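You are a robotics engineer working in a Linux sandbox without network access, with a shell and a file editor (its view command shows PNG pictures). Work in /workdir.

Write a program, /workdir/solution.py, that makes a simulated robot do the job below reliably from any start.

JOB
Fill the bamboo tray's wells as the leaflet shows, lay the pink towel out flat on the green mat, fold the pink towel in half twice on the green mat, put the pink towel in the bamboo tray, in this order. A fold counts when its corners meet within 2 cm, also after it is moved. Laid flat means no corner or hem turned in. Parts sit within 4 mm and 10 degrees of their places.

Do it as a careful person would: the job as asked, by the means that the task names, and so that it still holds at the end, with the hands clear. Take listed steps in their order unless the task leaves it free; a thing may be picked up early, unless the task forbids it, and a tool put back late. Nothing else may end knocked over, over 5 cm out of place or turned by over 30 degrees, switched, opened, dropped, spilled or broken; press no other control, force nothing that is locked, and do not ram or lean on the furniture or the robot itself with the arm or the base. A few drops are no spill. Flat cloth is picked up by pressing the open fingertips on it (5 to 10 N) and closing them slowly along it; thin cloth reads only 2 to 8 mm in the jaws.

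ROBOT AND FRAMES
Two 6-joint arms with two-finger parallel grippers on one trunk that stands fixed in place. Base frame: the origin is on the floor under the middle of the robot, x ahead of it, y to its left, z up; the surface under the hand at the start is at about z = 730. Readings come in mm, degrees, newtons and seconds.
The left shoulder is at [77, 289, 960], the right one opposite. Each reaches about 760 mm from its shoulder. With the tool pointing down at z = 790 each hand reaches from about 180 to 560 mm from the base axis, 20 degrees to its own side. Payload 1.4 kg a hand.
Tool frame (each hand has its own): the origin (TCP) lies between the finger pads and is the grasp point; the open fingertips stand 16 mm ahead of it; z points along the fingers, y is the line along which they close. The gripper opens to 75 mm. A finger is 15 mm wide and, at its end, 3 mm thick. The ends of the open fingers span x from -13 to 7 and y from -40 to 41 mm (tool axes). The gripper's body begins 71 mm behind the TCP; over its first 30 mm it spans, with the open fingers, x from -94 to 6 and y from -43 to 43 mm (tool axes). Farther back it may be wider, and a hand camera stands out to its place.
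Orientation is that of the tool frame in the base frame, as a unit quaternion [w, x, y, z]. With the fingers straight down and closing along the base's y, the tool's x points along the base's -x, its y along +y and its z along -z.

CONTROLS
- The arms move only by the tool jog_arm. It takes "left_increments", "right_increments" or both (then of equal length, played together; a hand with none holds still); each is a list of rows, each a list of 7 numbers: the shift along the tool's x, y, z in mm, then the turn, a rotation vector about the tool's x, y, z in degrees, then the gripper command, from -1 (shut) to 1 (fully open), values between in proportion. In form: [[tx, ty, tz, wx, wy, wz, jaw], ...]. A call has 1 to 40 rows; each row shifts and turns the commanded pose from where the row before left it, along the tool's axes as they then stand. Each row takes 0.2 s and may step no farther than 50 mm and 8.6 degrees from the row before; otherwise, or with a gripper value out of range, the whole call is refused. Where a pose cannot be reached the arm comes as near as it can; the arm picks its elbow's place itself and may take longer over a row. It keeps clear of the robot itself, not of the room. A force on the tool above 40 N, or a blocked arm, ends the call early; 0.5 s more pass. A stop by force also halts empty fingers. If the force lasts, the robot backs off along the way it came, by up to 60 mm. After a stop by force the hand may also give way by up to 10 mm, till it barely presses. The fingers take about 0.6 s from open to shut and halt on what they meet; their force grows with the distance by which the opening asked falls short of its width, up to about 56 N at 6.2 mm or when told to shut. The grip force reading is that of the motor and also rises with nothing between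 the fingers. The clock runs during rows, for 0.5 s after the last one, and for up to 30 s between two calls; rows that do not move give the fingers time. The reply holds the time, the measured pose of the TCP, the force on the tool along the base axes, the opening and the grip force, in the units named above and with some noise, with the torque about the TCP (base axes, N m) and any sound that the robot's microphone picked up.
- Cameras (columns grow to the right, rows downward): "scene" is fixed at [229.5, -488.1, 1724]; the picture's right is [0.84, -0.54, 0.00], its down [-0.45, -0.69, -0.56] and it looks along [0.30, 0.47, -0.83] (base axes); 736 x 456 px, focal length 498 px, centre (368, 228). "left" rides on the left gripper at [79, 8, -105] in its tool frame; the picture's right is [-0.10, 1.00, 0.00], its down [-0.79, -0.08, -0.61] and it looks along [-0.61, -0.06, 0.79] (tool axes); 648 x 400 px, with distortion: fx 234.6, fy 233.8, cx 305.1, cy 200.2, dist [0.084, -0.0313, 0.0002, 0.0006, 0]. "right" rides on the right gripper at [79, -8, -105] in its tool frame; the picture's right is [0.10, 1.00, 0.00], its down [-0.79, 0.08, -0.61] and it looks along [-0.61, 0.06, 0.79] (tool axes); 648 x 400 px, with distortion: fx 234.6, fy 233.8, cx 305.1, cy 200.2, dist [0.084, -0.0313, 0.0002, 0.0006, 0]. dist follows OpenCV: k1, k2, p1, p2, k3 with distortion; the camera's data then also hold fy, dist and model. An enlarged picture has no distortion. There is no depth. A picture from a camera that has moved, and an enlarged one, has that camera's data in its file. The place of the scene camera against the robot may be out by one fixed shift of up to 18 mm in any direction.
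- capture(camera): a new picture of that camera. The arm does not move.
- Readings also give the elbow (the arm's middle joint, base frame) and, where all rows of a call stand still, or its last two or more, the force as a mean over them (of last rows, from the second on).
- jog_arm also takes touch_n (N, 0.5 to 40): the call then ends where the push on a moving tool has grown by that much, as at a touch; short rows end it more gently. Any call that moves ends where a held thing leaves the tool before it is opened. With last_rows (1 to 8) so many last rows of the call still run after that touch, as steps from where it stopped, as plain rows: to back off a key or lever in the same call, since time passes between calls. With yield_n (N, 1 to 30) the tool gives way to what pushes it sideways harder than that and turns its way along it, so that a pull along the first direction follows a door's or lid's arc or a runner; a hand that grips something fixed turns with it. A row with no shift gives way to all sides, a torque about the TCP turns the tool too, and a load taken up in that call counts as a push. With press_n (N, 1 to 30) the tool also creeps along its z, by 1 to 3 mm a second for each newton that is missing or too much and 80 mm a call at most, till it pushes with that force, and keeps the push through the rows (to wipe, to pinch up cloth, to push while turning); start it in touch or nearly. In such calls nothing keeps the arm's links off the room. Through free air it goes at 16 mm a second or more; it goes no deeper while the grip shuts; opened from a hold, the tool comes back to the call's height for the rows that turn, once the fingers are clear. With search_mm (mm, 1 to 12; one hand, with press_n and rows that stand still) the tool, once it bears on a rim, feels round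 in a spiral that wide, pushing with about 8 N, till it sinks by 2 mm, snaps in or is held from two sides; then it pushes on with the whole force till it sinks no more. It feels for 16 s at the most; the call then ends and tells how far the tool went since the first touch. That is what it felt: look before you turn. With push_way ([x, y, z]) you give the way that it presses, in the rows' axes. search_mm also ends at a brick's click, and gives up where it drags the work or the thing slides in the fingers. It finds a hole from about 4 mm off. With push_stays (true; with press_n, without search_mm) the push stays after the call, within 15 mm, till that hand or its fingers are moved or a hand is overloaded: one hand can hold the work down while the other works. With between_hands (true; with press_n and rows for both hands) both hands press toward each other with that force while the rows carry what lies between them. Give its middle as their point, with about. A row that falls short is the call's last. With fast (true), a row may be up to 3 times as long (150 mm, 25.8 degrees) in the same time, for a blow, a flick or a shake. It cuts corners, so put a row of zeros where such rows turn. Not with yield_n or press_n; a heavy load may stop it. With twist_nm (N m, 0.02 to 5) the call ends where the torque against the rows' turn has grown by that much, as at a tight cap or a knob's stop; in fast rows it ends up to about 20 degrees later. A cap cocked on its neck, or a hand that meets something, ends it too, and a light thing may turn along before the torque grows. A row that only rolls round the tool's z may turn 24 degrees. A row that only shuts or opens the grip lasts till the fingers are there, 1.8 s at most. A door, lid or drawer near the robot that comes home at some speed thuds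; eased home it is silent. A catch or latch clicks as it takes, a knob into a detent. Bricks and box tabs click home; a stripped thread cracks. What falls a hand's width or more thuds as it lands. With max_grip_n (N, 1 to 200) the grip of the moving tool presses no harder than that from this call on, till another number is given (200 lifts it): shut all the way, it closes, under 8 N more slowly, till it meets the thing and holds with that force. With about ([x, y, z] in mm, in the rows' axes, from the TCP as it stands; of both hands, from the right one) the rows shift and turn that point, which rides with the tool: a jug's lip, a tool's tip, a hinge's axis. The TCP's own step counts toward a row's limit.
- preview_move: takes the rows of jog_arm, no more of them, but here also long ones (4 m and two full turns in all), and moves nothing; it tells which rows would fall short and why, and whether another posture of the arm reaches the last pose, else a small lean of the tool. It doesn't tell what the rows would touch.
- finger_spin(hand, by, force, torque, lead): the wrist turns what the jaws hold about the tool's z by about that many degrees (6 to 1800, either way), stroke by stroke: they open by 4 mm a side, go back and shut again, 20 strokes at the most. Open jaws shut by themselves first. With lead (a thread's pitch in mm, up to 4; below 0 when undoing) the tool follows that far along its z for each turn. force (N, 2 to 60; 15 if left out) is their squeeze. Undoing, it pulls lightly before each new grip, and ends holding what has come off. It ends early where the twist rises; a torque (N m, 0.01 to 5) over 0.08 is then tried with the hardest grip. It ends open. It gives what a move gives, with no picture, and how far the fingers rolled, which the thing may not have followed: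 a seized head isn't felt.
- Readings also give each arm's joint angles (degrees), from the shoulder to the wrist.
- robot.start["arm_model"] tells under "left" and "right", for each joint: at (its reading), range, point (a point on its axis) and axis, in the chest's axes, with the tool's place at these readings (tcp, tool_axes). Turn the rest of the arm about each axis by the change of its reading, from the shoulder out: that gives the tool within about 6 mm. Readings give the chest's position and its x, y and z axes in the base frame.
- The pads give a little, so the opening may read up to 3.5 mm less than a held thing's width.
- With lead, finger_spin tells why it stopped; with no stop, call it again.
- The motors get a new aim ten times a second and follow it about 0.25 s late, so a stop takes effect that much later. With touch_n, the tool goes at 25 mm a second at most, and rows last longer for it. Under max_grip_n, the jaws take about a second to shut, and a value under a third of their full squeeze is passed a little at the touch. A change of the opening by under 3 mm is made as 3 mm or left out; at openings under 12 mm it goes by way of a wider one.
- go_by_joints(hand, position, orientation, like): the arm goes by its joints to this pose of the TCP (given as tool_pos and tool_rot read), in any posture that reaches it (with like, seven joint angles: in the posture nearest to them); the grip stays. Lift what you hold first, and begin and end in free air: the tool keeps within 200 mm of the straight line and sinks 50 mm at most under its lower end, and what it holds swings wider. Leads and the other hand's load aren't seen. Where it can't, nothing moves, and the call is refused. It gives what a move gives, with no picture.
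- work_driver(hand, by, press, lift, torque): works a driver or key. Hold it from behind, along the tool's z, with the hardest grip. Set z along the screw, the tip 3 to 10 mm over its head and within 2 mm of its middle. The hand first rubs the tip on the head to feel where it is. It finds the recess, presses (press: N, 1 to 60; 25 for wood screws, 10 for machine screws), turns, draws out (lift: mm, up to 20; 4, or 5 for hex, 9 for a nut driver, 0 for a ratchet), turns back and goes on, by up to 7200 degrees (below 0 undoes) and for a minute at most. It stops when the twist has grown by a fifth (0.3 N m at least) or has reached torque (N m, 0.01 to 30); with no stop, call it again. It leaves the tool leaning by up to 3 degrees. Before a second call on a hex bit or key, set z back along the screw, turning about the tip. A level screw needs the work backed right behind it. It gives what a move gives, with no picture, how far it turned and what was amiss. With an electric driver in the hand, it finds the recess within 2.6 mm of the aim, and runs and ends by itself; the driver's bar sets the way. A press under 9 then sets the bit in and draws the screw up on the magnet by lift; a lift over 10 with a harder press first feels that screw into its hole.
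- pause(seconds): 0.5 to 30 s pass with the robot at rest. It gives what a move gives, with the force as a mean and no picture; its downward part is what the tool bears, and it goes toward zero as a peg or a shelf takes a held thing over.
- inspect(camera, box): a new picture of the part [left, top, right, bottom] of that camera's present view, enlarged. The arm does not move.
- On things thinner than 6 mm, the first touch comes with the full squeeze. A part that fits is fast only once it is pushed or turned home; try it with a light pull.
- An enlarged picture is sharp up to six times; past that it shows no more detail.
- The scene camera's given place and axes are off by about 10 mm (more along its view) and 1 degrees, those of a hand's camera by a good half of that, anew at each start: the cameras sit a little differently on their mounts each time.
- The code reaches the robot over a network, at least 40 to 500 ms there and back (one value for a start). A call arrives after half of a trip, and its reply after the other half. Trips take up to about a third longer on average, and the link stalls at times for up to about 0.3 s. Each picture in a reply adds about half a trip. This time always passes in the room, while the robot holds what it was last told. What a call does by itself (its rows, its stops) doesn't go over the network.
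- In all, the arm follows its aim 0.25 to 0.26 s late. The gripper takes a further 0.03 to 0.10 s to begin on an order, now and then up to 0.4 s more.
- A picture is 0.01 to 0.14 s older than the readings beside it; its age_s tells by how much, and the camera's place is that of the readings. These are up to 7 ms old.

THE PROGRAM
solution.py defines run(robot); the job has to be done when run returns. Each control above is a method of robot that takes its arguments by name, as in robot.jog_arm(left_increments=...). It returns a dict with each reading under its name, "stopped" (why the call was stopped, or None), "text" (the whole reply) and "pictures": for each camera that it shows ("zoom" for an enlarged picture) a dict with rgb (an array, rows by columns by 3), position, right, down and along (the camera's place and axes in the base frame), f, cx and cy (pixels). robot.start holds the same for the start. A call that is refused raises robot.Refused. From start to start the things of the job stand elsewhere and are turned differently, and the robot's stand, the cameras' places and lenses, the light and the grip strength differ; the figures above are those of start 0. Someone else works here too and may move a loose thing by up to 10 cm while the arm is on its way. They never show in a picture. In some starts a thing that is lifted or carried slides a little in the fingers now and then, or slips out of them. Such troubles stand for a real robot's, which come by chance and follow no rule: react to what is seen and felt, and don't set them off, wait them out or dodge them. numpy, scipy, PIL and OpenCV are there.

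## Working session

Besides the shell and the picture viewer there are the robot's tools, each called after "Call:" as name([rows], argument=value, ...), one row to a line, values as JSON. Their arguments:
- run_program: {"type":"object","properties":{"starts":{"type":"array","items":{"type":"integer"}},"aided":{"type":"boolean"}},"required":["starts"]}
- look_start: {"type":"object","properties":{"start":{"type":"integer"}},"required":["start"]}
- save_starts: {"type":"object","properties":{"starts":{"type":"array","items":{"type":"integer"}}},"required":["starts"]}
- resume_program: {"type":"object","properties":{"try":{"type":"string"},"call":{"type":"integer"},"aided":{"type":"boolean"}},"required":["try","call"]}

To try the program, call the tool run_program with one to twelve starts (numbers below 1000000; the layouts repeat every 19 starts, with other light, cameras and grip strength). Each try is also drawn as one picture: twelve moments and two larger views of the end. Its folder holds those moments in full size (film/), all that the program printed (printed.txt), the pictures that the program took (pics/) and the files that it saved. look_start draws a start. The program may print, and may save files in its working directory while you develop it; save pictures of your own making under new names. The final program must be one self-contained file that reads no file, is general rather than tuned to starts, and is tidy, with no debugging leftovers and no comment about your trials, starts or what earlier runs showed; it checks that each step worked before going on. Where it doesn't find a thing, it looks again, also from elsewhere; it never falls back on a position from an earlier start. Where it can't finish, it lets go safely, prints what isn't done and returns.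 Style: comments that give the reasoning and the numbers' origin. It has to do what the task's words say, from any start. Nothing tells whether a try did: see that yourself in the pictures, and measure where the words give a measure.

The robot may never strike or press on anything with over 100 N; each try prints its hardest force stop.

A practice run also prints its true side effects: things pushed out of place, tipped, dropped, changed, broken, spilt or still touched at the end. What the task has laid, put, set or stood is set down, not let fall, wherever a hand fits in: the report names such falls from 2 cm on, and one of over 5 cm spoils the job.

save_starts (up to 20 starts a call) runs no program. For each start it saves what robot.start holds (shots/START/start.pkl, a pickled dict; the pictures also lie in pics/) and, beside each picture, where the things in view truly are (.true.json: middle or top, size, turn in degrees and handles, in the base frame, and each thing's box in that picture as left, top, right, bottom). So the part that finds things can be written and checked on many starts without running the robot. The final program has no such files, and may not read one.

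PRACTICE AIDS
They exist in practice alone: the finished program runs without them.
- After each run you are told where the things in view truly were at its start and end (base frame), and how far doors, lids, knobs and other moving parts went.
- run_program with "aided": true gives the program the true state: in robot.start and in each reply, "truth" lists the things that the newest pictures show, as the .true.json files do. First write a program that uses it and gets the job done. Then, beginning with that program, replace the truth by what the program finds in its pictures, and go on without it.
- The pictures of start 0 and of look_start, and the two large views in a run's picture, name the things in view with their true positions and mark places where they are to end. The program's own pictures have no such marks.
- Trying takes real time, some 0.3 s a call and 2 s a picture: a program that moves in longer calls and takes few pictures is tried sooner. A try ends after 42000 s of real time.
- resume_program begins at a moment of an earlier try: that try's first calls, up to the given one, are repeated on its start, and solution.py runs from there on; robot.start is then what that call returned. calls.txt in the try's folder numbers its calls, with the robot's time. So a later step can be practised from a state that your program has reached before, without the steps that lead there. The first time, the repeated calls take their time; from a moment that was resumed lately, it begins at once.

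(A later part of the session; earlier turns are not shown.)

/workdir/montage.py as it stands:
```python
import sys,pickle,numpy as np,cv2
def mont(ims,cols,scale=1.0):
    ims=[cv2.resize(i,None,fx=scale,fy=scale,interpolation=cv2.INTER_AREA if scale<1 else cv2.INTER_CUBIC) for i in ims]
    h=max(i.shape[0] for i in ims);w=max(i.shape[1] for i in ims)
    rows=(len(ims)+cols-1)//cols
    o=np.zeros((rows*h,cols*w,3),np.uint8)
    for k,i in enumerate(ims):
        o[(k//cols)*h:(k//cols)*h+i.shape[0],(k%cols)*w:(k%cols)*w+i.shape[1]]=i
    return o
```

```bash
cd /workdir; cat p3_move.py p5_towel.py
```

```text
# ---------------------------------------------------------------------------------------------
# Moving. All poses here are true ones; the calibration turns them into the robot's own.
# ---------------------------------------------------------------------------------------------

# How far friction leaves each joint behind its command, measured on moves through free air.
LAG = vec(0.1, 0.3, 0.3, 0.8, 0.6, 0.8)
ROW_SECONDS, ROWS_A_CALL = 0.2, 40
FULL_OPENING = 75.0
PARTS_TOP = 816.0  # no part stands higher, in the tray or in its well
# The hand's bulk in tool axes, from the job's text: fingertips, the corners of the gripper's
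# body with its rails, the camera, and the wrist's motors.
HAND_POINTS = np.array(
    [(x, y, 16) for x in (-13, 7) for y in (-12, 12)]
    + [(x, y, z) for x in (-94, 6) for y in (-55, 55) for z in (-71, -101)]
    + [(x, y, z) for x in (62, 102) for y in (-28, 28) for z in (-85, -128)]
    + [(-44 + x, y, -180) for x, y in ((-70, 0), (70, 0), (0, -70), (0, 70))], float)


def eased(count):
    """`count` fractions up to 1 that speed up over the first two rows and slow down over the last
    three, so that the soft joints do not overshoot and what hangs in the hand does not swing."""
    k = np.arange(count)
    speed = np.minimum(1, np.minimum((k + 1) / 2.5, (count - k) / 3.5))
    return np.cumsum(speed) / speed.sum()


class Rig:
    """The robot, with what is known about it and the table."""

    def __init__(self, robot):
        self.robot = robot
        self.calibration = Calibration(robot.start)
        self.leaflet = None
        self.standing = [(0, 0, *TRAY_HALF)]  # where parts stand in the tray: u, v and half sizes
        self.joints, self.width, self.jaw, self.aim = {}, {}, {}, {}
        self._read(robot.start)
        for hand in HANDS:
            self.aim[hand] = self.joints[hand]
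            self.jaw[hand] = min(self.width[hand] + 0.5, FULL_OPENING)

    def _read(self, reply):
        self.reply = reply
        for hand in HANDS:
            if hand + "_tool_pos" in reply:
                self.joints[hand] = inverse(hand, vec(*reply[hand + "_tool_pos"]),
                                            from_quaternion(reply[hand + "_tool_rot"]))
                self.width[hand] = reply[hand + "_width"]

    def pose(self, hand):
        return forward(hand, self.joints[hand] + self.calibration.offsets(hand))

    def joints_for(self, hand, place, axes):
        return inverse(hand, place, axes) - self.calibration.offsets(hand)

    def room(self, hand, place, axes):
        """How freely the hand can take this pose: the least of its joints' room (degrees) and of
        half its distance (mm) from the things around. Below zero it can't."""
        points = place + HAND_POINTS @ axes.T
        # The beam that carries the arms ends 135 mm ahead of the base axis and below z = 900.
        gaps = [np.maximum(points[:, 0] - 150, points[:, 2] - 910).min(),
                points[4:, 2].min() - MAT_Z - 8]
        if self.leaflet is not None:
            # It leans back by about 25 degrees and is 265 mm high; 15 mm are kept from it.
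            u, v, z = from_base(self.leaflet, points).T
            gaps.append(np.max([0.4 * (z - MAT_Z) - u, abs(v) - LEAFLET_HALF,
                                z - MAT_Z - 265], 0).min() - 15)
        u, v, z = from_base(self.calibration.tray, points[4:]).T
        for at_u, at_v, half_u, half_v, top in [(0, 0, *TRAY_HALF, RACK_Z)] + [
                (*box, PARTS_TOP) for box in self.standing]:
            gaps.append(np.max([abs(u - at_u) - half_u, abs(v - at_v) - half_v, z - top], 0).min() - 6)
        return min(joint_room(self.joints_for(hand, place, axes)), min(gaps) / 2)

    def _rows(self, hand, joint_rows, openings):
        """jog_arm rows that lead the joints through these angles. Each joint is commanded ahead
        by its lag, to the side that it moves to."""
        before = self.joints[hand]
        lead = np.clip(self.aim[hand] - before, -1.8 * LAG, 1.8 * LAG)
        place, axes = forward(hand, before + lead)
        rows = []
        for q, opening in zip(joint_rows, openings):
            step = q - before
            settle = np.where(step * lead > 0, 3.0, 0.25)  # degrees of travel to take up the lag
            lead = lead + (LAG * np.sign(step) - lead) * (1 - np.exp(-abs(step) / settle))
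            new_place, new_axes = forward(hand, q + lead)
            rows.append([*((new_place - place) @ axes), *turn_vector(axes.T @ new_axes),
                         2 * opening / FULL_OPENING - 1])
            before, place, axes = q, new_place, new_axes
        self.aim[hand], self.jaw[hand] = before + lead, openings[-1]
        return [[round(float(number), 4) for number in row] for row in rows]

    def play(self, joint_rows, openings=None, rest=0, **options):
        """Runs rows of joint angles for one hand or both, then `rest` still rows. `openings`
        gives a hand's opening in mm, as one number or one for each row. True if nothing stopped it."""
        rows = {}
        for hand, qs in joint_rows.items():
            opening = np.broadcast_to((openings or {}).get(hand, self.jaw[hand]), len(qs))
            rows[hand] = self._rows(hand, [*qs] + [qs[-1]] * rest,
                                    [*opening] + [opening[-1]] * rest)
        for first in range(0, len(qs) + rest, ROWS_A_CALL):
            self._read(self.robot.jog_arm(**{hand + "_increments": some[first:first + ROWS_A_CALL]
                                             for hand, some in rows.items()}, **options))
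            if self.reply["stopped"]:
                for hand in rows:
                    self.aim[hand] = self.joints[hand]
                return False
        return True

    def move(self, paths, speed=150.0, openings=None, rest=0, **options):
        """Leads one hand or both in straight lines through lists of poses, equally many for each.
        `speed` is in mm a second; turning by a degree takes as long as going 5 mm."""
        keys = {hand: [self.pose(hand), *poses] for hand, poses in paths.items()}
        legs = np.max([[max(length(b[0] - a[0]), 5 * length(turn_vector(a[1].T @ b[1])), 1e-3)
                        for a, b in zip(poses, poses[1:])] for poses in keys.values()], 0)
        steady = legs.sum() / (speed * ROW_SECONDS)
        count = math.ceil(steady + min(2.2, 2 * steady))
        phases = np.interp(eased(count) * legs.sum(), np.r_[0, np.cumsum(legs)],
                           range(len(legs) + 1))
        joint_rows = {hand: [] for hand in keys}
        for hand, poses in keys.items():
            for phase in phases:
                leg = min(int(phase), len(legs) - 1)
                (a, a_axes), (b, b_axes), part = poses[leg], poses[leg + 1], phase - leg
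                q = self.joints_for(hand, a + part * (b - a),
                                    a_axes @ turn(part * turn_vector(a_axes.T @ b_axes)))
                if joint_room(q) < min(-3, joint_room(self.joints[hand]) - 1):
                    note("out of reach", hand, a + part * (b - a), q)  # DEV
                    raise Trouble(f"the way is out of the {hand} arm's reach")
                joint_rows[hand].append(q)
        return self.play(joint_rows, openings, rest, **options)

    def travel(self, goals, openings=None, rest=1):
        """Takes empty hands to poses by their joints, which always stays within reach, lifted
        where the arc between would dip below the lower of its ends."""
        goal = {hand: self.joints_for(hand, *pose) for hand, pose in goals.items()}
        count = 3
        while True:
            joint_rows, longest = {}, 0
            for hand, q in goal.items():
                start = self.joints[hand]
                floor = min(forward(hand, start)[0][2], forward(hand, q)[0][2], 900)
                poses, joint_rows[hand] = [forward(hand, start)], []
                for part in eased(count):
                    row = start + part * (q - start)
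                    place, axes = forward(hand, row)
                    if place[2] < floor - 1:
                        row = inverse(hand, at_height(place, floor), axes)
                    joint_rows[hand].append(row)
                    poses.append(forward(hand, row))
                longest = max([longest] + [max(length(b[0] - a[0]) / 44,
                                               length(turn_vector(a[1].T @ b[1])) / 6.8)
                                           for a, b in zip(poses, poses[1:])])
            if longest <= 1:  # rows stay short of jog_arm's limits, with the lead added
                break
            count += 1
        if not self.play(joint_rows, openings, rest):
            raise Trouble("an arm was stopped on its way: " + self.reply["stopped"])

    def settle(self, goals, within=1.0, tries=4):
        """Corrects until the readings put the fingertips within so many mm of their goals."""
        for _ in range(tries):
            off = {hand: [pose] for hand, pose in goals.items()
                   if length(self.pose(hand)[0] - pose[0]) > within}
            if not off:
                return
            self.move(off, speed=60)

    def shift(self, offsets, speed=100.0, **options):
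        """Moves hands by offsets, without turning them."""
        return self.move({hand: [(self.pose(hand)[0] + offset, self.pose(hand)[1])]
                          for hand, offset in offsets.items()}, speed, **options)

    def grip(self, openings, **options):
        """Only opens or shuts: each hand goes through its openings (mm), one a row."""
        openings = {hand: np.atleast_1d(some) for hand, some in openings.items()}
        return self.play({hand: [self.joints[hand]] * len(some) for hand, some in openings.items()},
                         openings, **options)

    def snap(self, hand, box=None):
        """A picture from a hand's camera; with `box`, that part of it enlarged."""
        if box is None:
            data = self.robot.capture(camera=hand)["pictures"][hand]
        else:
            data = self.robot.inspect(camera=hand, box=[int(b) for b in box])["pictures"]["zoom"]
        return self.calibration.take(data, hand)

    def look(self, hand):
        """A whole picture with the hand itself blacked out, placed by the edges it shows."""
        picture = self.snap(hand)
        picture.rgb[picture.hand_mask(self.width[hand])] = 0
        picture.fitted = self.calibration.observe(picture)
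        keep("look", picture)  # DEV
        return picture

    def close_up(self, picture, points, margin):
        """An enlarged picture of the points, from where the whole `picture` was just taken."""
        pixels = picture.project(np.asarray(points))
        low = np.clip(pixels.min(0) - margin, 0, picture.size - 40)
        high = np.clip(pixels.max(0) + margin, low + 40, picture.size)
        close = self.snap(picture.hand, [*low, *high])
        keep("close", close)  # DEV
        return close


# ---------------------------------------------------------------------------------------------
# The first look round
# ---------------------------------------------------------------------------------------------

SIDE = {"left": 1, "right": -1}
TIPS_BOX = (195, 110, 415, 246)  # holds both open fingertips wherever the camera sits on its mount
# Views for the left hand, mirrored for the right: place, heading, pitch and roll. They are high
# above the table, on its near half, and differ in every joint so that the offsets show.
SURVEY_VIEWS = (((260, 210, 1000), 0, 8, 0), ((330, 330, 990), -50, 10, 12),
                ((300, 170, 960), 35, 5, -12), ((370, 260, 930), -10, 12, 0))
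SPARE_VIEWS = (((300, 480, 1000), -20, 12, 0), ((380, 180, 1020), 60, 15, 0))


def mirrored(hand, place, heading, pitch, roll):
    s = SIDE[hand]
    return vec(*place) * (1, s, 1), attitude(s * heading, pitch, s * roll)


def rest_pose(hand):
    """Above the near edge of the table on the hand's own side, out of the other's way."""
    return mirrored(hand, (250, 400, 980), 10, 5, 0)


def fit_best(calibration, part, spread, guesses, pictures, outline):
    """Fits the pictures from each guess of the mat's or the tray's pose. Gives, best first, how
    many points of that outline fitted and the calibration that goes with it."""
    before, fits = (calibration.state, calibration.cov), []
    for guess in guesses:
        calibration.state, calibration.cov = before[0].copy(), before[1].copy()
        calibration.forget(part, spread, guess)
        fitted = calibration.observe(*pictures)
        fits.append((fitted[outline], calibration.state, calibration.cov))
    calibration.state, calibration.cov = before
    note("fits", guesses, [int(fit[0]) for fit in fits])  # DEV
    return sorted(fits, key=lambda fit: -fit[0])


def adopt(calibration, fit, pictures):
    calibration.state, calibration.cov = fit[1:]
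    for picture in pictures:
        calibration.observe(picture)


def fit_mat(rig, pictures):
    """Finds the mat and fits it to the pictures. Uncalibrated views disagree by centimetres, so
    besides the best placement the best one square to the robot is tried, for either hand's views."""
    guesses = [find_mat(pictures, range(-20, 21, 2)), find_mat(pictures, [0])]
    guesses += [find_mat([p for p in pictures if p.hand == hand], [0]) for hand in HANDS]
    guesses = [guess for k, guess in enumerate(guesses)
               if all(length((guess - other) * (1, 1, 6)) > 30 for other in guesses[:k])]
    best = fit_best(rig.calibration, Calibration.MAT, (25, 25, 3), guesses, pictures, 0)[0]
    found = best[0] > 35 * len(pictures)  # a true fit has 60 points a picture or more
    if found:
        adopt(rig.calibration, best, pictures)
    return found


def fit_tray(rig, pictures):
    """Finds the tray anew and fits it to the pictures. The end with the wells is the one at which
    clearly more of their rims fit."""
    pose = find_tray(pictures)
    if pose is None:
        return False
    best, other = fit_best(rig.calibration, Calibration.TRAY, (15, 15, 4),
                           [pose, pose - 180 * Z], pictures, 2)
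    found = best[0] > 30 + 1.5 * other[0]
    if found:
        adopt(rig.calibration, best, pictures)
    return found


def survey(rig):
    """Calibrates both hands and finds the mat, the tray and the leaflet. Gives the pictures."""
    calibration = rig.calibration
    pictures, tip_views, uncalibrated = [], {hand: [] for hand in HANDS}, set(HANDS)
    for number, view in enumerate(SURVEY_VIEWS + SPARE_VIEWS, 1):
        rig.travel({hand: mirrored(hand, *view) for hand in HANDS},
                   {hand: FULL_OPENING for hand in HANDS}, rest=2)
        for hand in HANDS:
            pictures.append(rig.snap(hand))
            if hand in uncalibrated:
                tip_views[hand].append(rig.snap(hand, TIPS_BOX))
        if number < len(SURVEY_VIEWS):
            continue
        for hand in sorted(uncalibrated):
            tips = find_fingertips(tip_views[hand])
            if tips is not None and calibration.fit_fingertips(tip_views[hand][-1], tips):
                uncalibrated.remove(hand)
        for picture in pictures:
            calibration.pose(picture)
            if picture.hand not in uncalibrated:
                picture.rgb[picture.hand_mask(FULL_OPENING)] = 0
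        if not uncalibrated and fit_mat(rig, pictures) and fit_tray(rig, pictures):
            rig.leaflet = find_leaflet(pictures)
            for picture in pictures: keep("survey", picture)  # DEV
            return pictures
    raise Trouble("the fingertips, the mat or the tray could not be made out")


def other(hand):
    return HANDS[hand == "left"]


def look_over(rig, points, earlier=(), hands=HANDS):
    """Takes an empty hand to where its camera sees the most of the points, as steeply as it can
    and from another side than the earlier pictures did, and gives the picture."""
    middle, options = points.mean(0), []
    for hand in hands:
        radial = bearing(middle - ARM_BASE[hand])
        mount, mount_axes = rig.calibration.camera_in_tool(hand)
        for swing, back, height in itertools.product((0, -35, 35, -70, 70), (30, 110, 190, 270),
                                                     (380, 310)):
            eye = at_height(middle, MAT_Z + height) - back * toward(radial + swing)
            # The picture is clear of the fingers from the tool's axis to 38 degrees ahead of it.
            axes = attitude(radial + swing, math.degrees(math.atan2(back, height)) - 19)
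            pose = eye - axes @ mount, axes
            if rig.room(hand, *pose) < 3:
                continue
            local = (points - eye) @ axes @ mount_axes
            across, down = local[:, 0] / local[:, 2], local[:, 1] / local[:, 2]
            seen = (abs(across) < 1.1) & (down > -0.76) & (down < np.where(abs(across) < 0.2, 0.3, 0))
            fresh = min([length(eye - picture.place) for picture in earlier] + [220]) / 220
            options.append((seen.mean() + 0.6 * fresh - back / 1000 - abs(swing) / 700
                            - length(pose[0] - rig.pose(hand)[0]) / 4000, hand, pose))
    if not options:
        raise Trouble("no camera can be brought over the place to be looked at")
    _, hand, pose = max(options, key=lambda option: option[0])
    rig.travel({hand: pose, other(hand): rest_pose(other(hand))}, {hand: FULL_OPENING}, rest=2)
    return rig.look(hand)


# ---------------------------------------------------------------------------------------------
# Seeing the towel
# ---------------------------------------------------------------------------------------------

TOWEL_LONG, TOWEL_SHORT = 418.0, 276.0  # measured on the towel lying flat
CLOTH_Z = 735.0  # the top of one layer


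class Cloth:
    """The towel's footprint: what some picture shows pink and none shows bare, so that several
    views carve away what a heap's height adds to each."""

    def __init__(self, pictures, mat, z=CLOTH_Z):
        plan = Plan(mat[:2] - (350, 490), mat[:2] + (350, 490), 2)
        points = plan.points(z)
        u, v, _ = from_base(mat, points).transpose(2, 0, 1)
        on_mat = in_box(u, v, MAT_HALF[0] - 15, MAT_HALF[1] - 15) > 0
        pink, bare, glare, seen = np.zeros((4, *u.shape), bool)
        for picture in pictures:
            view = picture.colours(points)
            blown = (view[..., 0] > 240) & (view[..., 2] >= view[..., 1]) & on_mat
            pale = ndimage.binary_erosion((is_pale(view) > 0.7) & (is_pink(view) < 0.1) & ~blown,
                                          iterations=2)  # blurred edges are pale too, but thin
            pink |= is_pink(view) > 0.3
            bare |= (is_mat(view) > 0.6) | pale
            glare |= blown
            seen |= view.max(-1) > 8
        mask = ndimage.binary_opening((pink | glare) & ~bare, np.ones((3, 3)))
        labels, count = ndimage.label(mask)
        self.area, self.whole, self.tips = 0.0, False, []
        if not count:
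            return
        mask = labels == 1 + np.argmax(ndimage.sum(pink, labels, range(1, count + 1)))
        mask = ndimage.binary_fill_holes(ndimage.binary_closing(mask, np.ones((3, 3))))
        around = ndimage.binary_dilation(mask, iterations=3) & ~mask
        contour = max(cv2.findContours(np.uint8(mask), cv2.RETR_EXTERNAL, cv2.CHAIN_APPROX_NONE)[0],
                      key=len)[:, 0]
        self.area = mask.sum() * plan.cell**2
        self.whole = (around & ~seen).sum() < 12
        self.plan, self.mask, self.points = plan, mask, points[mask]
        self.outline = evenly(points[contour[:, 1], contour[:, 0]], 2.0)
        self.tips = self._find_tips()

    def covers(self, points):
        cells = np.round((np.asarray(points)[..., :2] - self.plan.low) / self.plan.cell).astype(int)
        return self.mask[tuple(np.moveaxis(np.clip(cells, 0, np.array(self.mask.shape) - 1), -1, 0))]

    def _find_tips(self):
        """Where the outline comes to a point, judged over 30 mm to either side."""
        line = self.outline
        before, after = (unit(np.roll(line, k, 0) - line) for k in (15, -15))
        inward = unit(before + after)
        angle = np.degrees(np.arccos(np.clip((before * after).sum(1), -1, 1)))
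        angle[~self.covers(line + 8 * inward)] = 180
        sharpest = (angle == ndimage.minimum_filter1d(angle, 21, mode="wrap")) & (angle < 140)
        tips = []
        for k in np.flatnonzero(sharpest):
            # A corner that lies out has two straight hems, 80 mm long at least, at a right angle.
            hems = [line.take(k + way * np.arange(5, 41), 0, mode="wrap") for way in (-1, 1)]
            sides = [unit(hem[-1] - hem[0]) for hem in hems]
            bow = max(abs(np.cross(hem - hem[0], side)[:, 2]).max() for hem, side in zip(hems, sides))
            square = ramp(abs(sides[0] @ sides[1]), 0.4, 0.15) * ramp(bow, 8, 3)
            tips.append(Tip(line[k], inward[k], angle[k], sides, square))
        return tips


Tip = collections.namedtuple("Tip", "point inward angle sides square")


def long_hem(cloth):
    """The two tips most likely to be the ends of a long hem, the left one first: about as far
    apart as that hem is long, and best of all square corners whose sides point at each other."""
    def likelihood(pair):
        way = pair[0].point - pair[1].point
        score = -max(TOWEL_LONG - 5 - length(way), 2.5 * (length(way) - TOWEL_LONG - 10), 0)
        for tip in pair:
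            aligned = max(abs(side @ unit(way)) for side in tip.sides)
            score += 60 * tip.square * ramp(aligned, 0.85, 0.97) - max(tip.angle - 100, 0)
        return score

    return sorted(max(itertools.combinations(cloth.tips, 2), key=likelihood),
                  key=lambda tip: -tip.point[1])


def evenly(line, step):
    """A closed line, smoothed a little and with its points `step` apart."""
    line = ndimage.gaussian_filter1d(line, 1.0, axis=0, mode="wrap")
    line = np.vstack([line, line[:1]])
    along = np.r_[0, np.cumsum(length(np.diff(line, axis=0)))]
    return np.stack([np.interp(np.arange(0, along[-1], step), along, k) for k in line.T], 1)


def see_towel(rig, expected, views=2):
    """Looks at the towel where it is expected, from at least so many sides and until all of its
    outline has been seen. If it is not there, the whole mat is searched."""
    mat, pictures = rig.calibration.mat, []
    quarters = [to_base(mat, [(u - 60, v + dv, MAT_Z) for u in (-200, 0, 150) for dv in (-150, 150)])
                for v in (250, -250, 0)]
    for _ in range(6):
        pictures.append(look_over(rig, expected, pictures))
        cloth = Cloth(pictures, rig.calibration.mat)
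        if cloth.area > 0.08 * TOWEL_LONG * TOWEL_SHORT:
            expected = cloth.outline[::15]
            if cloth.whole and len(pictures) >= views:
                keep("cloth", pictures[-1], outline=cloth.outline, tips=[tuple(t) for t in cloth.tips], area=cloth.area)  # DEV
                return cloth
        elif quarters:
            expected = quarters.pop(0)
    raise Trouble("the towel cannot be seen whole")


# ---------------------------------------------------------------------------------------------
# Handling cloth. Places here are those of the point between the fingertips.
# ---------------------------------------------------------------------------------------------

TIP = vec(-3, 0, TIP_AHEAD)  # the middle of the fingers' ends, in tool axes
LEANS = sorted(np.arange(-40, 76, 2.5), key=abs)


def tip_pose(point, axes):
    return point - axes @ TIP, axes


def tip_of(rig, hand):
    place, axes = rig.pose(hand)
    return place + axes @ TIP


def within_reach(rig, hand, point, axes):
    """The pose with the fingertips at the point, leaned away from the shoulder or toward it no
    more than the arm needs; None if no lean will do."""
    for angle in LEANS:
        pose = tip_pose(point, leaning(axes, point - ARM_BASE[hand], angle))
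        if rig.room(hand, *pose) > 1:
            return pose
    return None


def carry(rig, paths, speed=150.0, **options):
    """Leads fingertips through (point, axes) waypoints. Cloth does not mind how the hand leans,
    so the axes give way wherever the arm could not follow otherwise."""
    keys = {hand: [(tip_of(rig, hand), rig.pose(hand)[1]), *path] for hand, path in paths.items()}
    legs = np.max([[length(b[0] - a[0]) for a, b in zip(path, path[1:])]
                   for path in keys.values()], 0)
    poses = {hand: [] for hand in paths}
    for hand, path in keys.items():
        for (a, a_axes), (b, b_axes), leg in zip(path, path[1:], legs):
            for part in np.linspace(0, 1, 2 + int(leg / 50))[1:]:
                pose = within_reach(rig, hand, a + part * (b - a),
                                    a_axes @ turn(part * turn_vector(a_axes.T @ b_axes)))
                if pose is None:
                    raise Trouble(f"the towel's way is out of the {hand} arm's reach")
                poses[hand].append(pose)
    return rig.move(poses, speed, **options)


def plan_pinch(rig, hand, point, heading, leeway, pitch=0.0):
    """The tool axes nearest to this heading and pitch with which the hand can pinch at the point,
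    and how far off they are. Both fingertips must bear alike, so the hand is never rolled."""
    options = [(abs(swing) * 0.6 + abs(tilt - pitch), swing, tilt)
               for swing in range(-int(leeway // 10) * 10, int(leeway) + 1, 10)
               for tilt in range(-30, 46, 5)]
    for cost, swing, tilt in sorted(options):
        axes = attitude(heading + swing, tilt)
        if all(rig.room(hand, *tip_pose(at_height(point, MAT_Z + up), axes)) > 1 for up in (5, 70)):
            return axes, cost
    return None, math.inf


def pinch(rig, hand, point, axes, opening=50.0, press=6.0):
    """Presses the open fingertips on the cloth at the point and closes them along it. True if
    there is cloth in the jaws."""
    rig.travel({hand: tip_pose(at_height(point, MAT_Z + 80), axes)}, {hand: opening}, rest=0)
    # A pitched finger's end reaches 10 mm to either side of its middle, so one edge is lower.
    edge = 10 * abs(axes[2, 0])
    above = tip_pose(at_height(point, MAT_Z + 16 + edge), axes)
    rig.move({hand: [above]}, 120)
    rig.settle({hand: above}, within=2.0, tries=1)
    down = [round(float(k), 3) for k in -axes[2]]
    for _ in range(4):
        before = tip_of(rig, hand)[2]
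        rig.grip({hand: [opening] * 5}, press_n=press, push_way=down)
        note("pressed", tip_of(rig, hand) - at_height(point, MAT_Z + edge))  # DEV
        if before - tip_of(rig, hand)[2] < 2 or tip_of(rig, hand)[2] < MAT_Z + edge + 1:
            break
    keep("touch", rig.snap(hand, (175, 90, 435, 250)))  # DEV
    rig.grip({hand: opening * vec(0.6, 0.3, 0)}, press_n=press, push_way=down)
    keep("shut", rig.snap(hand, (175, 90, 435, 250)))  # DEV
    note("pinched", tip_of(rig, hand) - at_height(point, MAT_Z + edge), rig.width[hand])  # DEV
    return rig.width[hand] > 1.0
```

```bash
cd /workdir; cat exphead.py exp.py exp_flat1.py devhead.py build.py lg kv.py
```

```text
def corners(): return truth('pink towel','own_corners')
def tw(tag):
    C=corners(); note('TOWEL',tag,C.round().astype(int).tolist(),truth('pink towel','lies_open'),'top',truth('pink towel','top_z'),'sides',[int(length(C[i]-C[(i+1)%4])) for i in range(4)],[int(length(C[i]-C[i+2])) for i in range(2)])
def shot(rig,tag,P=None,rad=330):
    scene(rig,tag,corners().mean(0) if P is None else P,rad); tw(tag)
def gauge(rig): return at_height(rig.calibration.mat,0)-at_height(truth('green mat','top'),0)
def let_go(rig,hands,opening=30):
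    rig.grip({h:opening for h in hands}); 
    rig.move({h:[(rig.pose(h)[0]-30*rig.pose(h)[1][:,2]+10*Z,rig.pose(h)[1]),within_reach(rig,h,at_height(tip_of(rig,h),850),rig.pose(h)[1])] for h in hands},150)
def own(rig,hand,tag): keep(tag,rig.snap(hand,(145,50,465,250)))
def qpinch(rig,hand,p,axes,opening,press=6,steps=5):
    above=tip_pose(at_height(p,750+10*abs(axes[2,0])),axes)
    if length(rig.pose(hand)[0]-above[0])>90 or length(turn_vector(rig.pose(hand)[1].T@axes))>20: rig.travel({hand:tip_pose(at_height(p,800),axes)},{hand:opening},rest=0)
    rig.move({hand:[above]},120,{hand:opening}); rig.settle({hand:above},1.5,2)
    down=[round(float(k),3) for k in -axes[2]]
    rig.grip({hand:[opening]*12},press_n=press,push_way=down); t0=tip_of(rig,hand)-at_height(p,730)
    os=opening*np.linspace(1,0,steps+1)[1:]
    while len(os) and not rig.grip({hand:os},press_n=press,push_way=down): os=os[1:][os[1:]<rig.width[hand]-2]
    note('PINCH',hand,t0,tip_of(rig,hand)-at_height(p,730),rig.width[hand]); return rig.width[hand]>1
def rel(rig,hand,k): return (corners()[k]+gauge(rig)-tip_of(rig,hand))@rig.pose(hand)[1]
def scoop(rig,hand,hem,inward,heading,roll,opening,gap,push,end=0,press=6,steps=6,shut=0):
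    """outer fingertip lands `gap` outside the hem, slides `push` inward before closing and `end` more while closing"""
    ax=leaning(attitude(heading),inward,roll); s=-np.sign(ax[:,1]@inward)
    def pose(point,o): return point-ax@vec(-3,s*(o/2+3),16),ax
    p=at_height(hem,730)-inward*(gap+3)
    rig.travel({hand:pose(p+70*Z,opening)},{hand:opening},rest=0); rig.move({hand:[pose(p+18*Z,opening)]},120); rig.settle({hand:pose(p+18*Z,opening)},1.5,2)
    down=[round(float(k),3) for k in -ax[2]]
    def tip(): P,A=rig.pose(hand); return P+A@vec(-3,s*(rig.width[hand]/2+3),16)
    rig.grip({hand:[opening]*12},press_n=press,push_way=down); t0=tip()
    if push:
        P=rig.pose(hand)[0]; rig.play({hand:[rig.joints_for(hand,P+inward*push*k,ax) for k in np.linspace(0,1,9)[1:]]},press_n=press,push_way=down); own(rig,hand,'pushed'); tw('pushed')
    t1=tip(); os=np.linspace(opening,shut,steps+1)[1:]; done=0
    while done<steps:
        q=[rig.joints_for(hand,*pose(t1+inward*end*(k+1)/steps,max(o,8))) for k,o in enumerate(os)][done:]
        if rig.play({hand:q},{hand:os[done:]},press_n=press,push_way=down): break
        done=max(done+1,int((os>rig.width[hand]-1).sum()))
    if shut: rig.grip({hand:[shut/2,0]})
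    note('SCOOP',hand,t0-p,t1-p,tip()-p,rig.width[hand])
def park(rig,h): rig.travel({h:mirrored(h,(330,300,1230),0,45,0)})
def err(tag):
    C=corners(); d=lambda i,j:int(round(length((C[i]-C[j])[:2])))
    note('ERR',tag,{f'{i}{j}':d(i,j) for i in range(4) for j in range(i) if d(i,j)<120})
def midfold(rig,h,p,way,half,opening,dest,lay,tag,press=9):
    ax,cost=min((plan_pinch(rig,h,p,bearing(way)+f,0) for f in(90,-90)),key=lambda a:a[1]+abs(wrap(bearing(-a[0][:,0])-20))/10 if a[0] is not None else 1e9)
    qpinch(rig,h,p,ax,opening,press,8); tw(tag+'pinched'); own(rig,h,tag+'own')
    carry(rig,{h:[(p+Z*half*.5,ax)]},80)
    tw_=wrap(bearing(lay)-bearing(way),180); a2=turn(Z*tw_)@ax
    def go(ks,sp,**k): return carry(rig,{h:[(dest+lay*a+Z*z,leaning(a2,-lay,l)) for a,z,l in ks]},sp,**k)
    carry(rig,{h:[(p+Z*(half+25),ax)]},80); go(((-half-110,half+25,0),),100,rest=3); shot(rig,tag+'hang',tip_of(rig,h)-half/2*Z,240); note(rig.width)
    go(((-half-90,half+2,0),(-half+20,half-35,5),(-.4*half,.45*half,15),(-30,40,25),(0,14,35)),110,rest=1); tw(tag+'down')
    rig.grip({h:40}); rig.shift({h:-50*rig.pose(h)[1][:,2]+40*Z}); shot(rig,tag+'free',truth('pink towel'),180); err(tag)
def run(robot):
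    rig=make_rig(robot,('013_start15',105)); rig.snap('left')
    C=corners()+gauge(rig); rig.travel({h:rest_pose(h) for h in HANDS})
    v=unit(at_height(C[3]+C[0]-C[2]-C[1],0)); yaw=bearing(v)-90
    P={'left':at_height((C[0]+C[3])/2,730)-13*v,'right':at_height((C[1]+C[2])/2,730)+13*v}; A={h:attitude(yaw-90*SIDE[h]) for h in HANDS}
    for h in HANDS: qpinch(rig,h,P[h],A[h],50,8,7); own(rig,h,'aown')
    tw('pinched'); d=length(P['left']-P['right']); A={h:attitude(-90*SIDE[h]) for h in HANDS}
    def go(ks,sp,**k): return carry(rig,{h:[(vec(x,30+SIDE[h]*d/2,730+z),leaning(A[h],X,l)) for x,z,l in ks] for h in HANDS},sp,**k)
    go(((357,70,0),(357,160,0),(230,160,0)),90,rest=3); shot(rig,'ahang',vec(230,30,820),300)
    go(((250,138,0),(340,105,0),(390,62,-5),(420,36,-10),(440,12,-15)),110,rest=1); tw('adown')
    rig.grip({h:40 for h in HANDS}); rig.shift({h:80*Z for h in HANDS}); park(rig,'left'); shot(rig,'afree'); err('a')
    C=corners()+gauge(rig); v=unit(at_height(C[3]+C[0]-C[2]-C[1],0)); u=np.cross(v,Z)
    midfold(rig,'right',at_height(C.mean(0),730)+u*64,v,209,56,vec(360,-150,730),-Y,'b')
    see_towel(rig,truth('pink towel','corners'),1)
def work_place(rig):
    c=rig.calibration
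    tl=to_base(c.tray,[(a*100,b*165,0) for a in(-1,1) for b in(-1,1)])[:,1].max()
    return vec(max(c.mat[0]-275,255)+125,max(20,tl+240),0)
def tip_plan(rig,hand,tip,inset=20):
    p=tip.point+inset*tip.inward; h=bearing(tip.inward)
    a=plan_pinch(rig,hand,p,h,45,25); b=plan_pinch(rig,hand,p,h+180,45,0)
    return (p,)+(a if a[1]<=b[1] else b)
def let_go(rig,hands):
    rig.grip({h:50 for h in hands}); 
    rig.move({h:[(rig.pose(h)[0]-30*rig.pose(h)[1][:,2]+10*Z,rig.pose(h)[1]),within_reach(rig,h,at_height(tip_of(rig,h),850),rig.pose(h)[1])] for h in hands},150)
def run(robot):
    rig=make_rig(robot)
    pics=survey(rig); W=work_place(rig); note('W',W)
    expected=Cloth(pics,rig.calibration.mat).outline[::15]
    for attempt in range(4):
        cloth=see_towel(rig,expected); tw('seen'); note('AREA',cloth.area,[(t.point[:2].round(),int(t.angle)) for t in cloth.tips if t.angle<115])
        if cloth.area>0.96e5: break
        L,R=long_hem(cloth); pl,pr=tip_plan(rig,'left',L),tip_plan(rig,'right',R); dirn=bearing(L.point-R.point)
        note('PAIR',L.point,R.point,dirn,pl[2],pr[2])
        if pl[2]+pr[2]>100 or abs(dirn-90)>65 or length(L.point-R.point)<320:
            hand='right' if pr[2]<40 else 'left'; p,axes,cost=tip_plan(rig,hand,R)
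            rig.travel({other(hand):rest_pose(other(hand))})
            if not pinch(rig,hand,p,axes,60): let_go(rig,[hand]); continue
            a=attitude(bearing(W-ARM_BASE[hand]),15) if hand=='left' else attitude(70,15)
            carry(rig,{hand:[(at_height(p,790),axes),(to_base(W,(-90,-40,790)),a),(to_base(W,(-70,-160,790)),a),(to_base(W,(-70,-170,742)),a)]},150)
            tw('towed'); note('width',rig.width[hand]); let_go(rig,[hand]); expected=to_base(W,[(a,b,735) for a in(-80,0,170) for b in(-200,0,200)]); continue
        rig.travel({'right':rest_pose('right')})
        ok=pinch(rig,'left',pl[0],pl[1],60)
        ok2=ok and pinch(rig,'right',pr[0],pr[1],60)
        if not ok2: let_go(rig,HANDS if ok else ['left']); continue
        d=length(pl[0]-pr[0]); a=attitude(0,20)
        carry(rig,{'left':[(at_height(pl[0],790),pl[1]),(to_base(W,(60,d/2,1000)),a)],'right':[(at_height(pr[0],790),pr[1]),(to_base(W,(60,-d/2,1000)),a)]},150,rest=1)
        shot(rig,'up',to_base(W,(60,0,880)),420)
        carry(rig,{'left':[(to_base(W,(60,215,1000)),a)],'right':[(to_base(W,(60,-215,1000)),a)]},25,touch_n=5)
        d=length(tip_of(rig,'left')-tip_of(rig,'right')); note('SPAN',d,rig.width); shot(rig,'taut',to_base(W,(60,0,880)),420)
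        d-=8
        carry(rig,{h:[(to_base(W,(u,SIDE[h]*d/2,z)),attitude(0,pt)) for u,z,pt in((170,1010,20),(130,960,20),(-70,780,15),(-110,743,10))] for h in HANDS},130)
        shot(rig,'laid'); let_go(rig,HANDS)
        expected=to_base(W,[(a,b,735) for a in(-125,0,125) for b in(-200,0,200)])
import pickle as _pk, time as _time, os as _os, traceback as _tb, copy as _copy
import numpy as _np
_np.set_printoptions(suppress=True, linewidth=200, precision=1)
_LOG=open('log.txt','w'); _KEPT=[]; _STATES={}; _D={'n':0,'t':0,'truth':None,'rig':None,'t0':_time.time()}
def note(*a):
    _LOG.write(f"#{_D['n']} {_D['t']:.0f}s "+' '.join(str(round(x,1)) if isinstance(x,float) else str(x) for x in a)+'\n'); _LOG.flush()
def keep(tag,picture,**extra):
    d={k:v for k,v in picture.__dict__.items() if k!='rgb'}
    d.update(extra); d.update(tag=tag,n=_D['n'],truth=_D['truth'],rgb=picture.rgb.round().astype('uint8'))
    import cv2
    d['rgb']=cv2.imencode('.png',d['rgb'])[1]
    if _D['rig'] is not None: d['state']=_D['rig'].calibration.state.copy()
    _KEPT.append(d)
def truth(name,key='centre'):
    for t in _D['truth'] or []:
        if t['name']==name and key in t: return _np.array(t[key])
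class Proxy:
    def __init__(s,robot): s._r=robot; s.start=robot.start; s.Refused=robot.Refused; _D['truth']=robot.start.get('truth')
    def __getattr__(s,name):
        f=getattr(s._r,name)
        def call(**k):
            if _D['rig'] is not None:
                _STATES[_D['n']]=_copy.deepcopy({a:b for a,b in _D['rig'].__dict__.items() if a not in('robot','reply','calibration')}|{'cal':_D['rig'].calibration.__dict__})
            _D['n']+=1; r=f(**k); _D['t']=r.get('t',_D['t'])
            if r.get('truth'):
                old={(t['name'],'centre' in t):t for t in _D['truth'] or []}; old.update({(t['name'],'centre' in t):t for t in r['truth']}); _D['truth']=list(old.values())
            if name not in('capture','inspect'):
                extra=[l[:170] for l in r['text'].split('\n') if not l.startswith(('left_','right_','chest','t:','right joints','left joints'))]
                hs=[h for h in('left','right') if h+'_increments' in k]
                note('  jog',len(k.get(hs[0]+'_increments')) if hs else name,{a:b for a,b in k.items() if 'incr' not in a} or '',*[f"{h[0]} {r[h+'_tool_pos']} F{r[h+'_ft_force']} w{r[h+'_width']} g{r[h+'_gripper_force']}" for h in hs],extra or '')
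            return r
        return call
def scene(rig,tag='scene',P=None,rad=300):
    if P is None: d=rig.robot.capture(camera='scene')['pictures']['scene']; rig.scene0={k:v for k,v in d.items() if k!='rgb'}
    else:
        c=rig.scene0; dd=_np.array(P,float)-c['position']; z=dd@c['along']; u=c['cx']+c['f']*(dd@c['right'])/z; v=c['cy']+c['f']*(dd@c['down'])/z; r=c['f']*rad/z
        u=min(max(u,20),716); v=min(max(v,20),436)
        d=rig.robot.inspect(camera='scene',box=[int(x) for x in(max(0,u-r),max(0,v-r*.62),min(736,u+r),min(456,v+r*.62))])['pictures']['zoom']
    keep(tag,Picture(d))
def make_rig(robot,resume=None):
    robot=Proxy(robot)
    if resume is None:
        rig=Rig(robot); rig.scene0={k:v for k,v in robot.start['pictures']['scene'].items() if k!='rgb'}
    else:
        st=_pk.load(open(f'/workdir/runs/{resume[0]}/states.pkl','rb'))[resume[1]]
        rig=Rig.__new__(Rig); rig.calibration=Calibration.__new__(Calibration); rig.calibration.__dict__.update(st.pop('cal')); rig.__dict__.update(st); rig.robot=robot; _D['n']=resume[1]
        rig._read(robot.start)
    _D['rig']=rig; return rig
def finish():
    if _D['rig'] is not None: _STATES[_D['n']]=_copy.deepcopy({a:b for a,b in _D['rig'].__dict__.items() if a not in('robot','reply','calibration')}|{'cal':_D['rig'].calibration.__dict__})
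    note('real time',_time.time()-_D['t0']); _pk.dump(_KEPT,open('kept.pkl','wb')); _pk.dump(_STATES,open('states.pkl','wb'))
import sys,glob,re
mode=sys.argv[1] if len(sys.argv)>1 else 'dev'
parts=sorted(glob.glob('p[1-8]_*.py'))
body=''.join(open(p).read() for p in parts)
if mode=='final':
    src=open('p0_doc.py').read()+body+open('p9_run.py').read()
    src=''.join(l for l in src.splitlines(True) if not l.rstrip().endswith('# DEV'))
else:
    src=open('devhead.py').read()+body+open('exphead.py').read()+open('p9_run.py' if mode=='dev' else mode).read()
    src+='''
_run=run
def run(robot):
    try: _run(robot)
    except Exception as e: note(_tb.format_exc()); print('EXC',repr(e)[:200])
    finally: finish()
'''
open('solution.py','w').write(src); compile(src,'solution.py','exec')
open('lib.py','w').write('def note(*a):\n    if VERBOSE[0]: print(*a)\nVERBOSE=[0]\ndef keep(*a,**k): pass\n'+body)
#!/bin/bash
# lg run [pattern] : log without noise
f=$(ls -d /workdir/runs/*$1 | tail -1); grep -v -e ' observe ' -e ' fits ' $f/log.txt | grep -E "${2:-.}" | cut -c1-${3:-200}
"""kept.pkl viewer: kv.py run [sel] [cols] [width]; sel = tag names or indices (comma list, a:b ranges)"""
import sys,pickle,glob,numpy as np,cv2
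import lib
from montage import mont
def folder(s):
    g=sorted(glob.glob('/workdir/runs/*'+s)) if not s[0].isdigit() or '_' not in s else sorted(glob.glob('/workdir/runs/'+s))
    return g[-1]
def kept(s):
    out=[]
    for d in pickle.load(open(folder(s)+'/kept.pkl','rb')):
        p=lib.Picture.__new__(lib.Picture); p.__dict__.update(d); p.rgb=cv2.imdecode(d['rgb'],1).astype(np.float32); out.append(p)
    return out
def u8(a): return np.ascontiguousarray(np.clip(a,0,255).astype(np.uint8))
def save(name,rgb): cv2.imwrite('/workdir/v/'+name+'.png',u8(rgb)[:,:,::-1])
def tr(p,name,key='centre'):
    for t in p.truth or []:
        if t['name']==name and key in t: return np.array(t[key])
def label(im,text):
    im=u8(im); cv2.putText(im,text,(4,16),0,0.55,(0,0,0),3); cv2.putText(im,text,(4,16),0,0.55,(255,255,0),1); return im
def select(K,sel):
    idx=[]
    for s in sel.split(','):
        if ':' in s: idx+=list(range(len(K)))[slice(*[int(x) if x else None for x in s.split(':')])]
        elif s.lstrip('-').isdigit(): idx.append(int(s)%len(K))
        else: idx+=[i for i,p in enumerate(K) if p.tag.startswith(s)]
    return sorted(set(idx))
if __name__=='__main__':
    K=kept(sys.argv[1])
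    if len(sys.argv)<3: print(' '.join(f'{i}:{p.tag}#{p.n}' for i,p in enumerate(K))); sys.exit()
    idx=select(K,sys.argv[2]); cols=int(sys.argv[3]) if len(sys.argv)>3 else 3; w=int(sys.argv[4]) if len(sys.argv)>4 else 500
    save('a',mont([label(cv2.resize(K[i].rgb,None,fx=w/K[i].rgb.shape[1],fy=w/K[i].rgb.shape[1],interpolation=cv2.INTER_AREA),f'{i} {K[i].tag} #{K[i].n}') for i in idx],cols))
```

```bash
cd /workdir; python kv.py 026_start15; ./lg 026_start15 'TOWEL|ERR|PINCH' 230; python kv.py 026_start15 afree,b 3 520; cat shots/0/pics/000_scene.true.json 2>/dev/null | head -c 2500 || ls shots/0
```

```text
0:aown#114 1:aown#120 2:ahang#122 3:afree#127 4:bown#134 5:bhang#138 6:bfree#142 7:look#144 8:cloth#144
#113 182s PINCH left [-2.1  2.5  3.3] [0.3 4.5 2.9] 5.9
#119 200s PINCH right [ 1.1 -0.6  2.1] [-0.1 -1.9  2.2] 6.6
#120 200s TOWEL pinched [[228, 231, 733], [249, -186, 735], [486, -178, 733], [466, 240, 733]] 0.92 top 749.0 sides [417, 237, 418, 238] [483, 478]
#122 205s TOWEL ahang [[207, 246, 763], [211, -165, 761], [228, -171, 757], [231, 244, 761]] 0.14 top 897.0 sides [411, 18, 415, 24] [417, 409]
#123 208s TOWEL adown [[331, 241, 739], [352, -175, 741], [355, -178, 733], [340, 239, 733]] 0.49 top 758.0 sides [416, 9, 417, 11] [419, 414]
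#127 216s TOWEL afree [[331, 241, 739], [350, -174, 742], [353, -177, 733], [339, 239, 733]] 0.5 top 759.0 sides [415, 9, 416, 10] [418, 413]
#127 216s ERR a {'21': 4, '30': 8}
#133 229s PINCH right [-2.   0.1  3.9] [-3.1  1.9  3.7] 9.4
#133 229s TOWEL bpinched [[333, 232, 741], [355, -160, 742], [358, -164, 733], [340, 229, 733]] 0.47 top 758.0 sides [392, 10, 393, 11] [396, 389]
#138 237s TOWEL bhang [[348, 203, 758], [348, 155, 764], [358, 169, 749], [361, 190, 750]] 0.1 top 992.0 sides [48, 22, 21, 20] [36, 39]
#139 243s TOWEL bdown [[294, 57, 744], [296, 17, 736], [314, 53, 733], [310, 63, 738]] 0.26 top 769.0 sides [40, 40, 11, 18] [23, 48]
#142 246s TOWEL bfree [[294, 58, 744], [296, 17, 736], [314, 53, 733], [310, 63, 738]] 0.27 top 765.0 sides [41, 40, 11, 17] [23, 48]
#142 246s ERR b {'10': 41, '20': 21, '21': 40, '30': 17, '31': 48, '32': 11}
{"time_s": 0.0, "things": [{"name": "base coat bottle", "centre": [485.0, -305.0, 772.0], "size": [31.0, 31.0, 74.0], "yaw": -90.0, "tilt": 0, "foot_top_z": [735.0, 809.0], "box": [419, 369, 436, 392]}, {"name": "colour coat bottle", "centre": [420.0, -255.0, 772.0], "size": [31.0, 31.0, 74.0], "yaw": -90.0, "tilt": 0, "foot_top_z": [735.0, 809.0], "box": [378, 365, 394, 389]}, {"name": "gloss coat bottle", "centre": [355.0, -205.0, 772.0], "size": [31.0, 31.0, 74.0], "yaw": -90.0, "tilt": 0, "foot_top_z": [735.0, 809.0], "box": [337, 362, 353, 386]}, {"name": "nail oil bottle", "centre": [490.0, -205.0, 772.0], "size": [31.0, 31.0, 74.0], "yaw": -90.0, "tilt": 0, "foot_top_z": [735.0, 809.0], "box": [393, 326, 408, 350]}, {"name": "sanding block", "centre": [350.0, -303.0, 772.0], "size": [25.0, 25.0, 75.0], "yaw": -90.0, "tilt": 0, "foot_top_z": [735.0, 810.0], "box": [360, 403, 379, 422]}, {"name": "pink towel", "centre":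 [453.0, 241.0, 753.0], "corners": [[350.0, 171.0, 733.0], [558.0, 184.0, 749.0], [616.0, 284.0, 733.0], [413.0, 319.0, 733.0]], "top_z": 801.0, "own_corners": [[498.0, 336.0, 733.0], [398.0, 247.0, 733.0], [350.0, 171.0, 733.0], [616.0, 284.0, 733.0]], "lies_open": 0.3, "box": [248, 171, 336, 248]}, {"name": "green mat", "top": [560.0, 65.0, 730.0], "size": [880.0, 600.0], "yaw": 90.0}, {"name": "bamboo tray", "top": [424.0, -255.0, 735.0], "size": [190.0, 267.0], "yaw": -90.0}, {"name": "swatch stick", "centre": [524.0, -468.0, 748.0], "size": [136.0, 17.0, 5.0], "yaw": 89.0, "tilt": 0, "foot_top_z": [745.0, 750.0], "box": [472, 413, 503, 450]}, {"name": "swatch stick", "centre": [558.0, -468.0, 748.0], "size": [136.0, 17.0, 5.0], "yaw": 90.0, "tilt": 0, "foot_top_z": [745.0, 750.0], "box": [485, 403, 530, 456]}, {"name": "bamboo tray", "centre": [450.0, -255.0, 743.0], "size": [200.0, 330.0, 26.0], "yaw": -90.0, "tilt": 0, "foot_top_z": [730.0, 756.0], "box": [302, 293, 494, 427]}, {"name": "swatch stick", "centre": [592.0, -468.0, 748.0], "size": [136.0, 17.0, 5.0], "yaw": 91.0, "tilt": 0, "foot_top_z": [745.0, 750.0], "box": [498, 394, 551, 456]}]}
```

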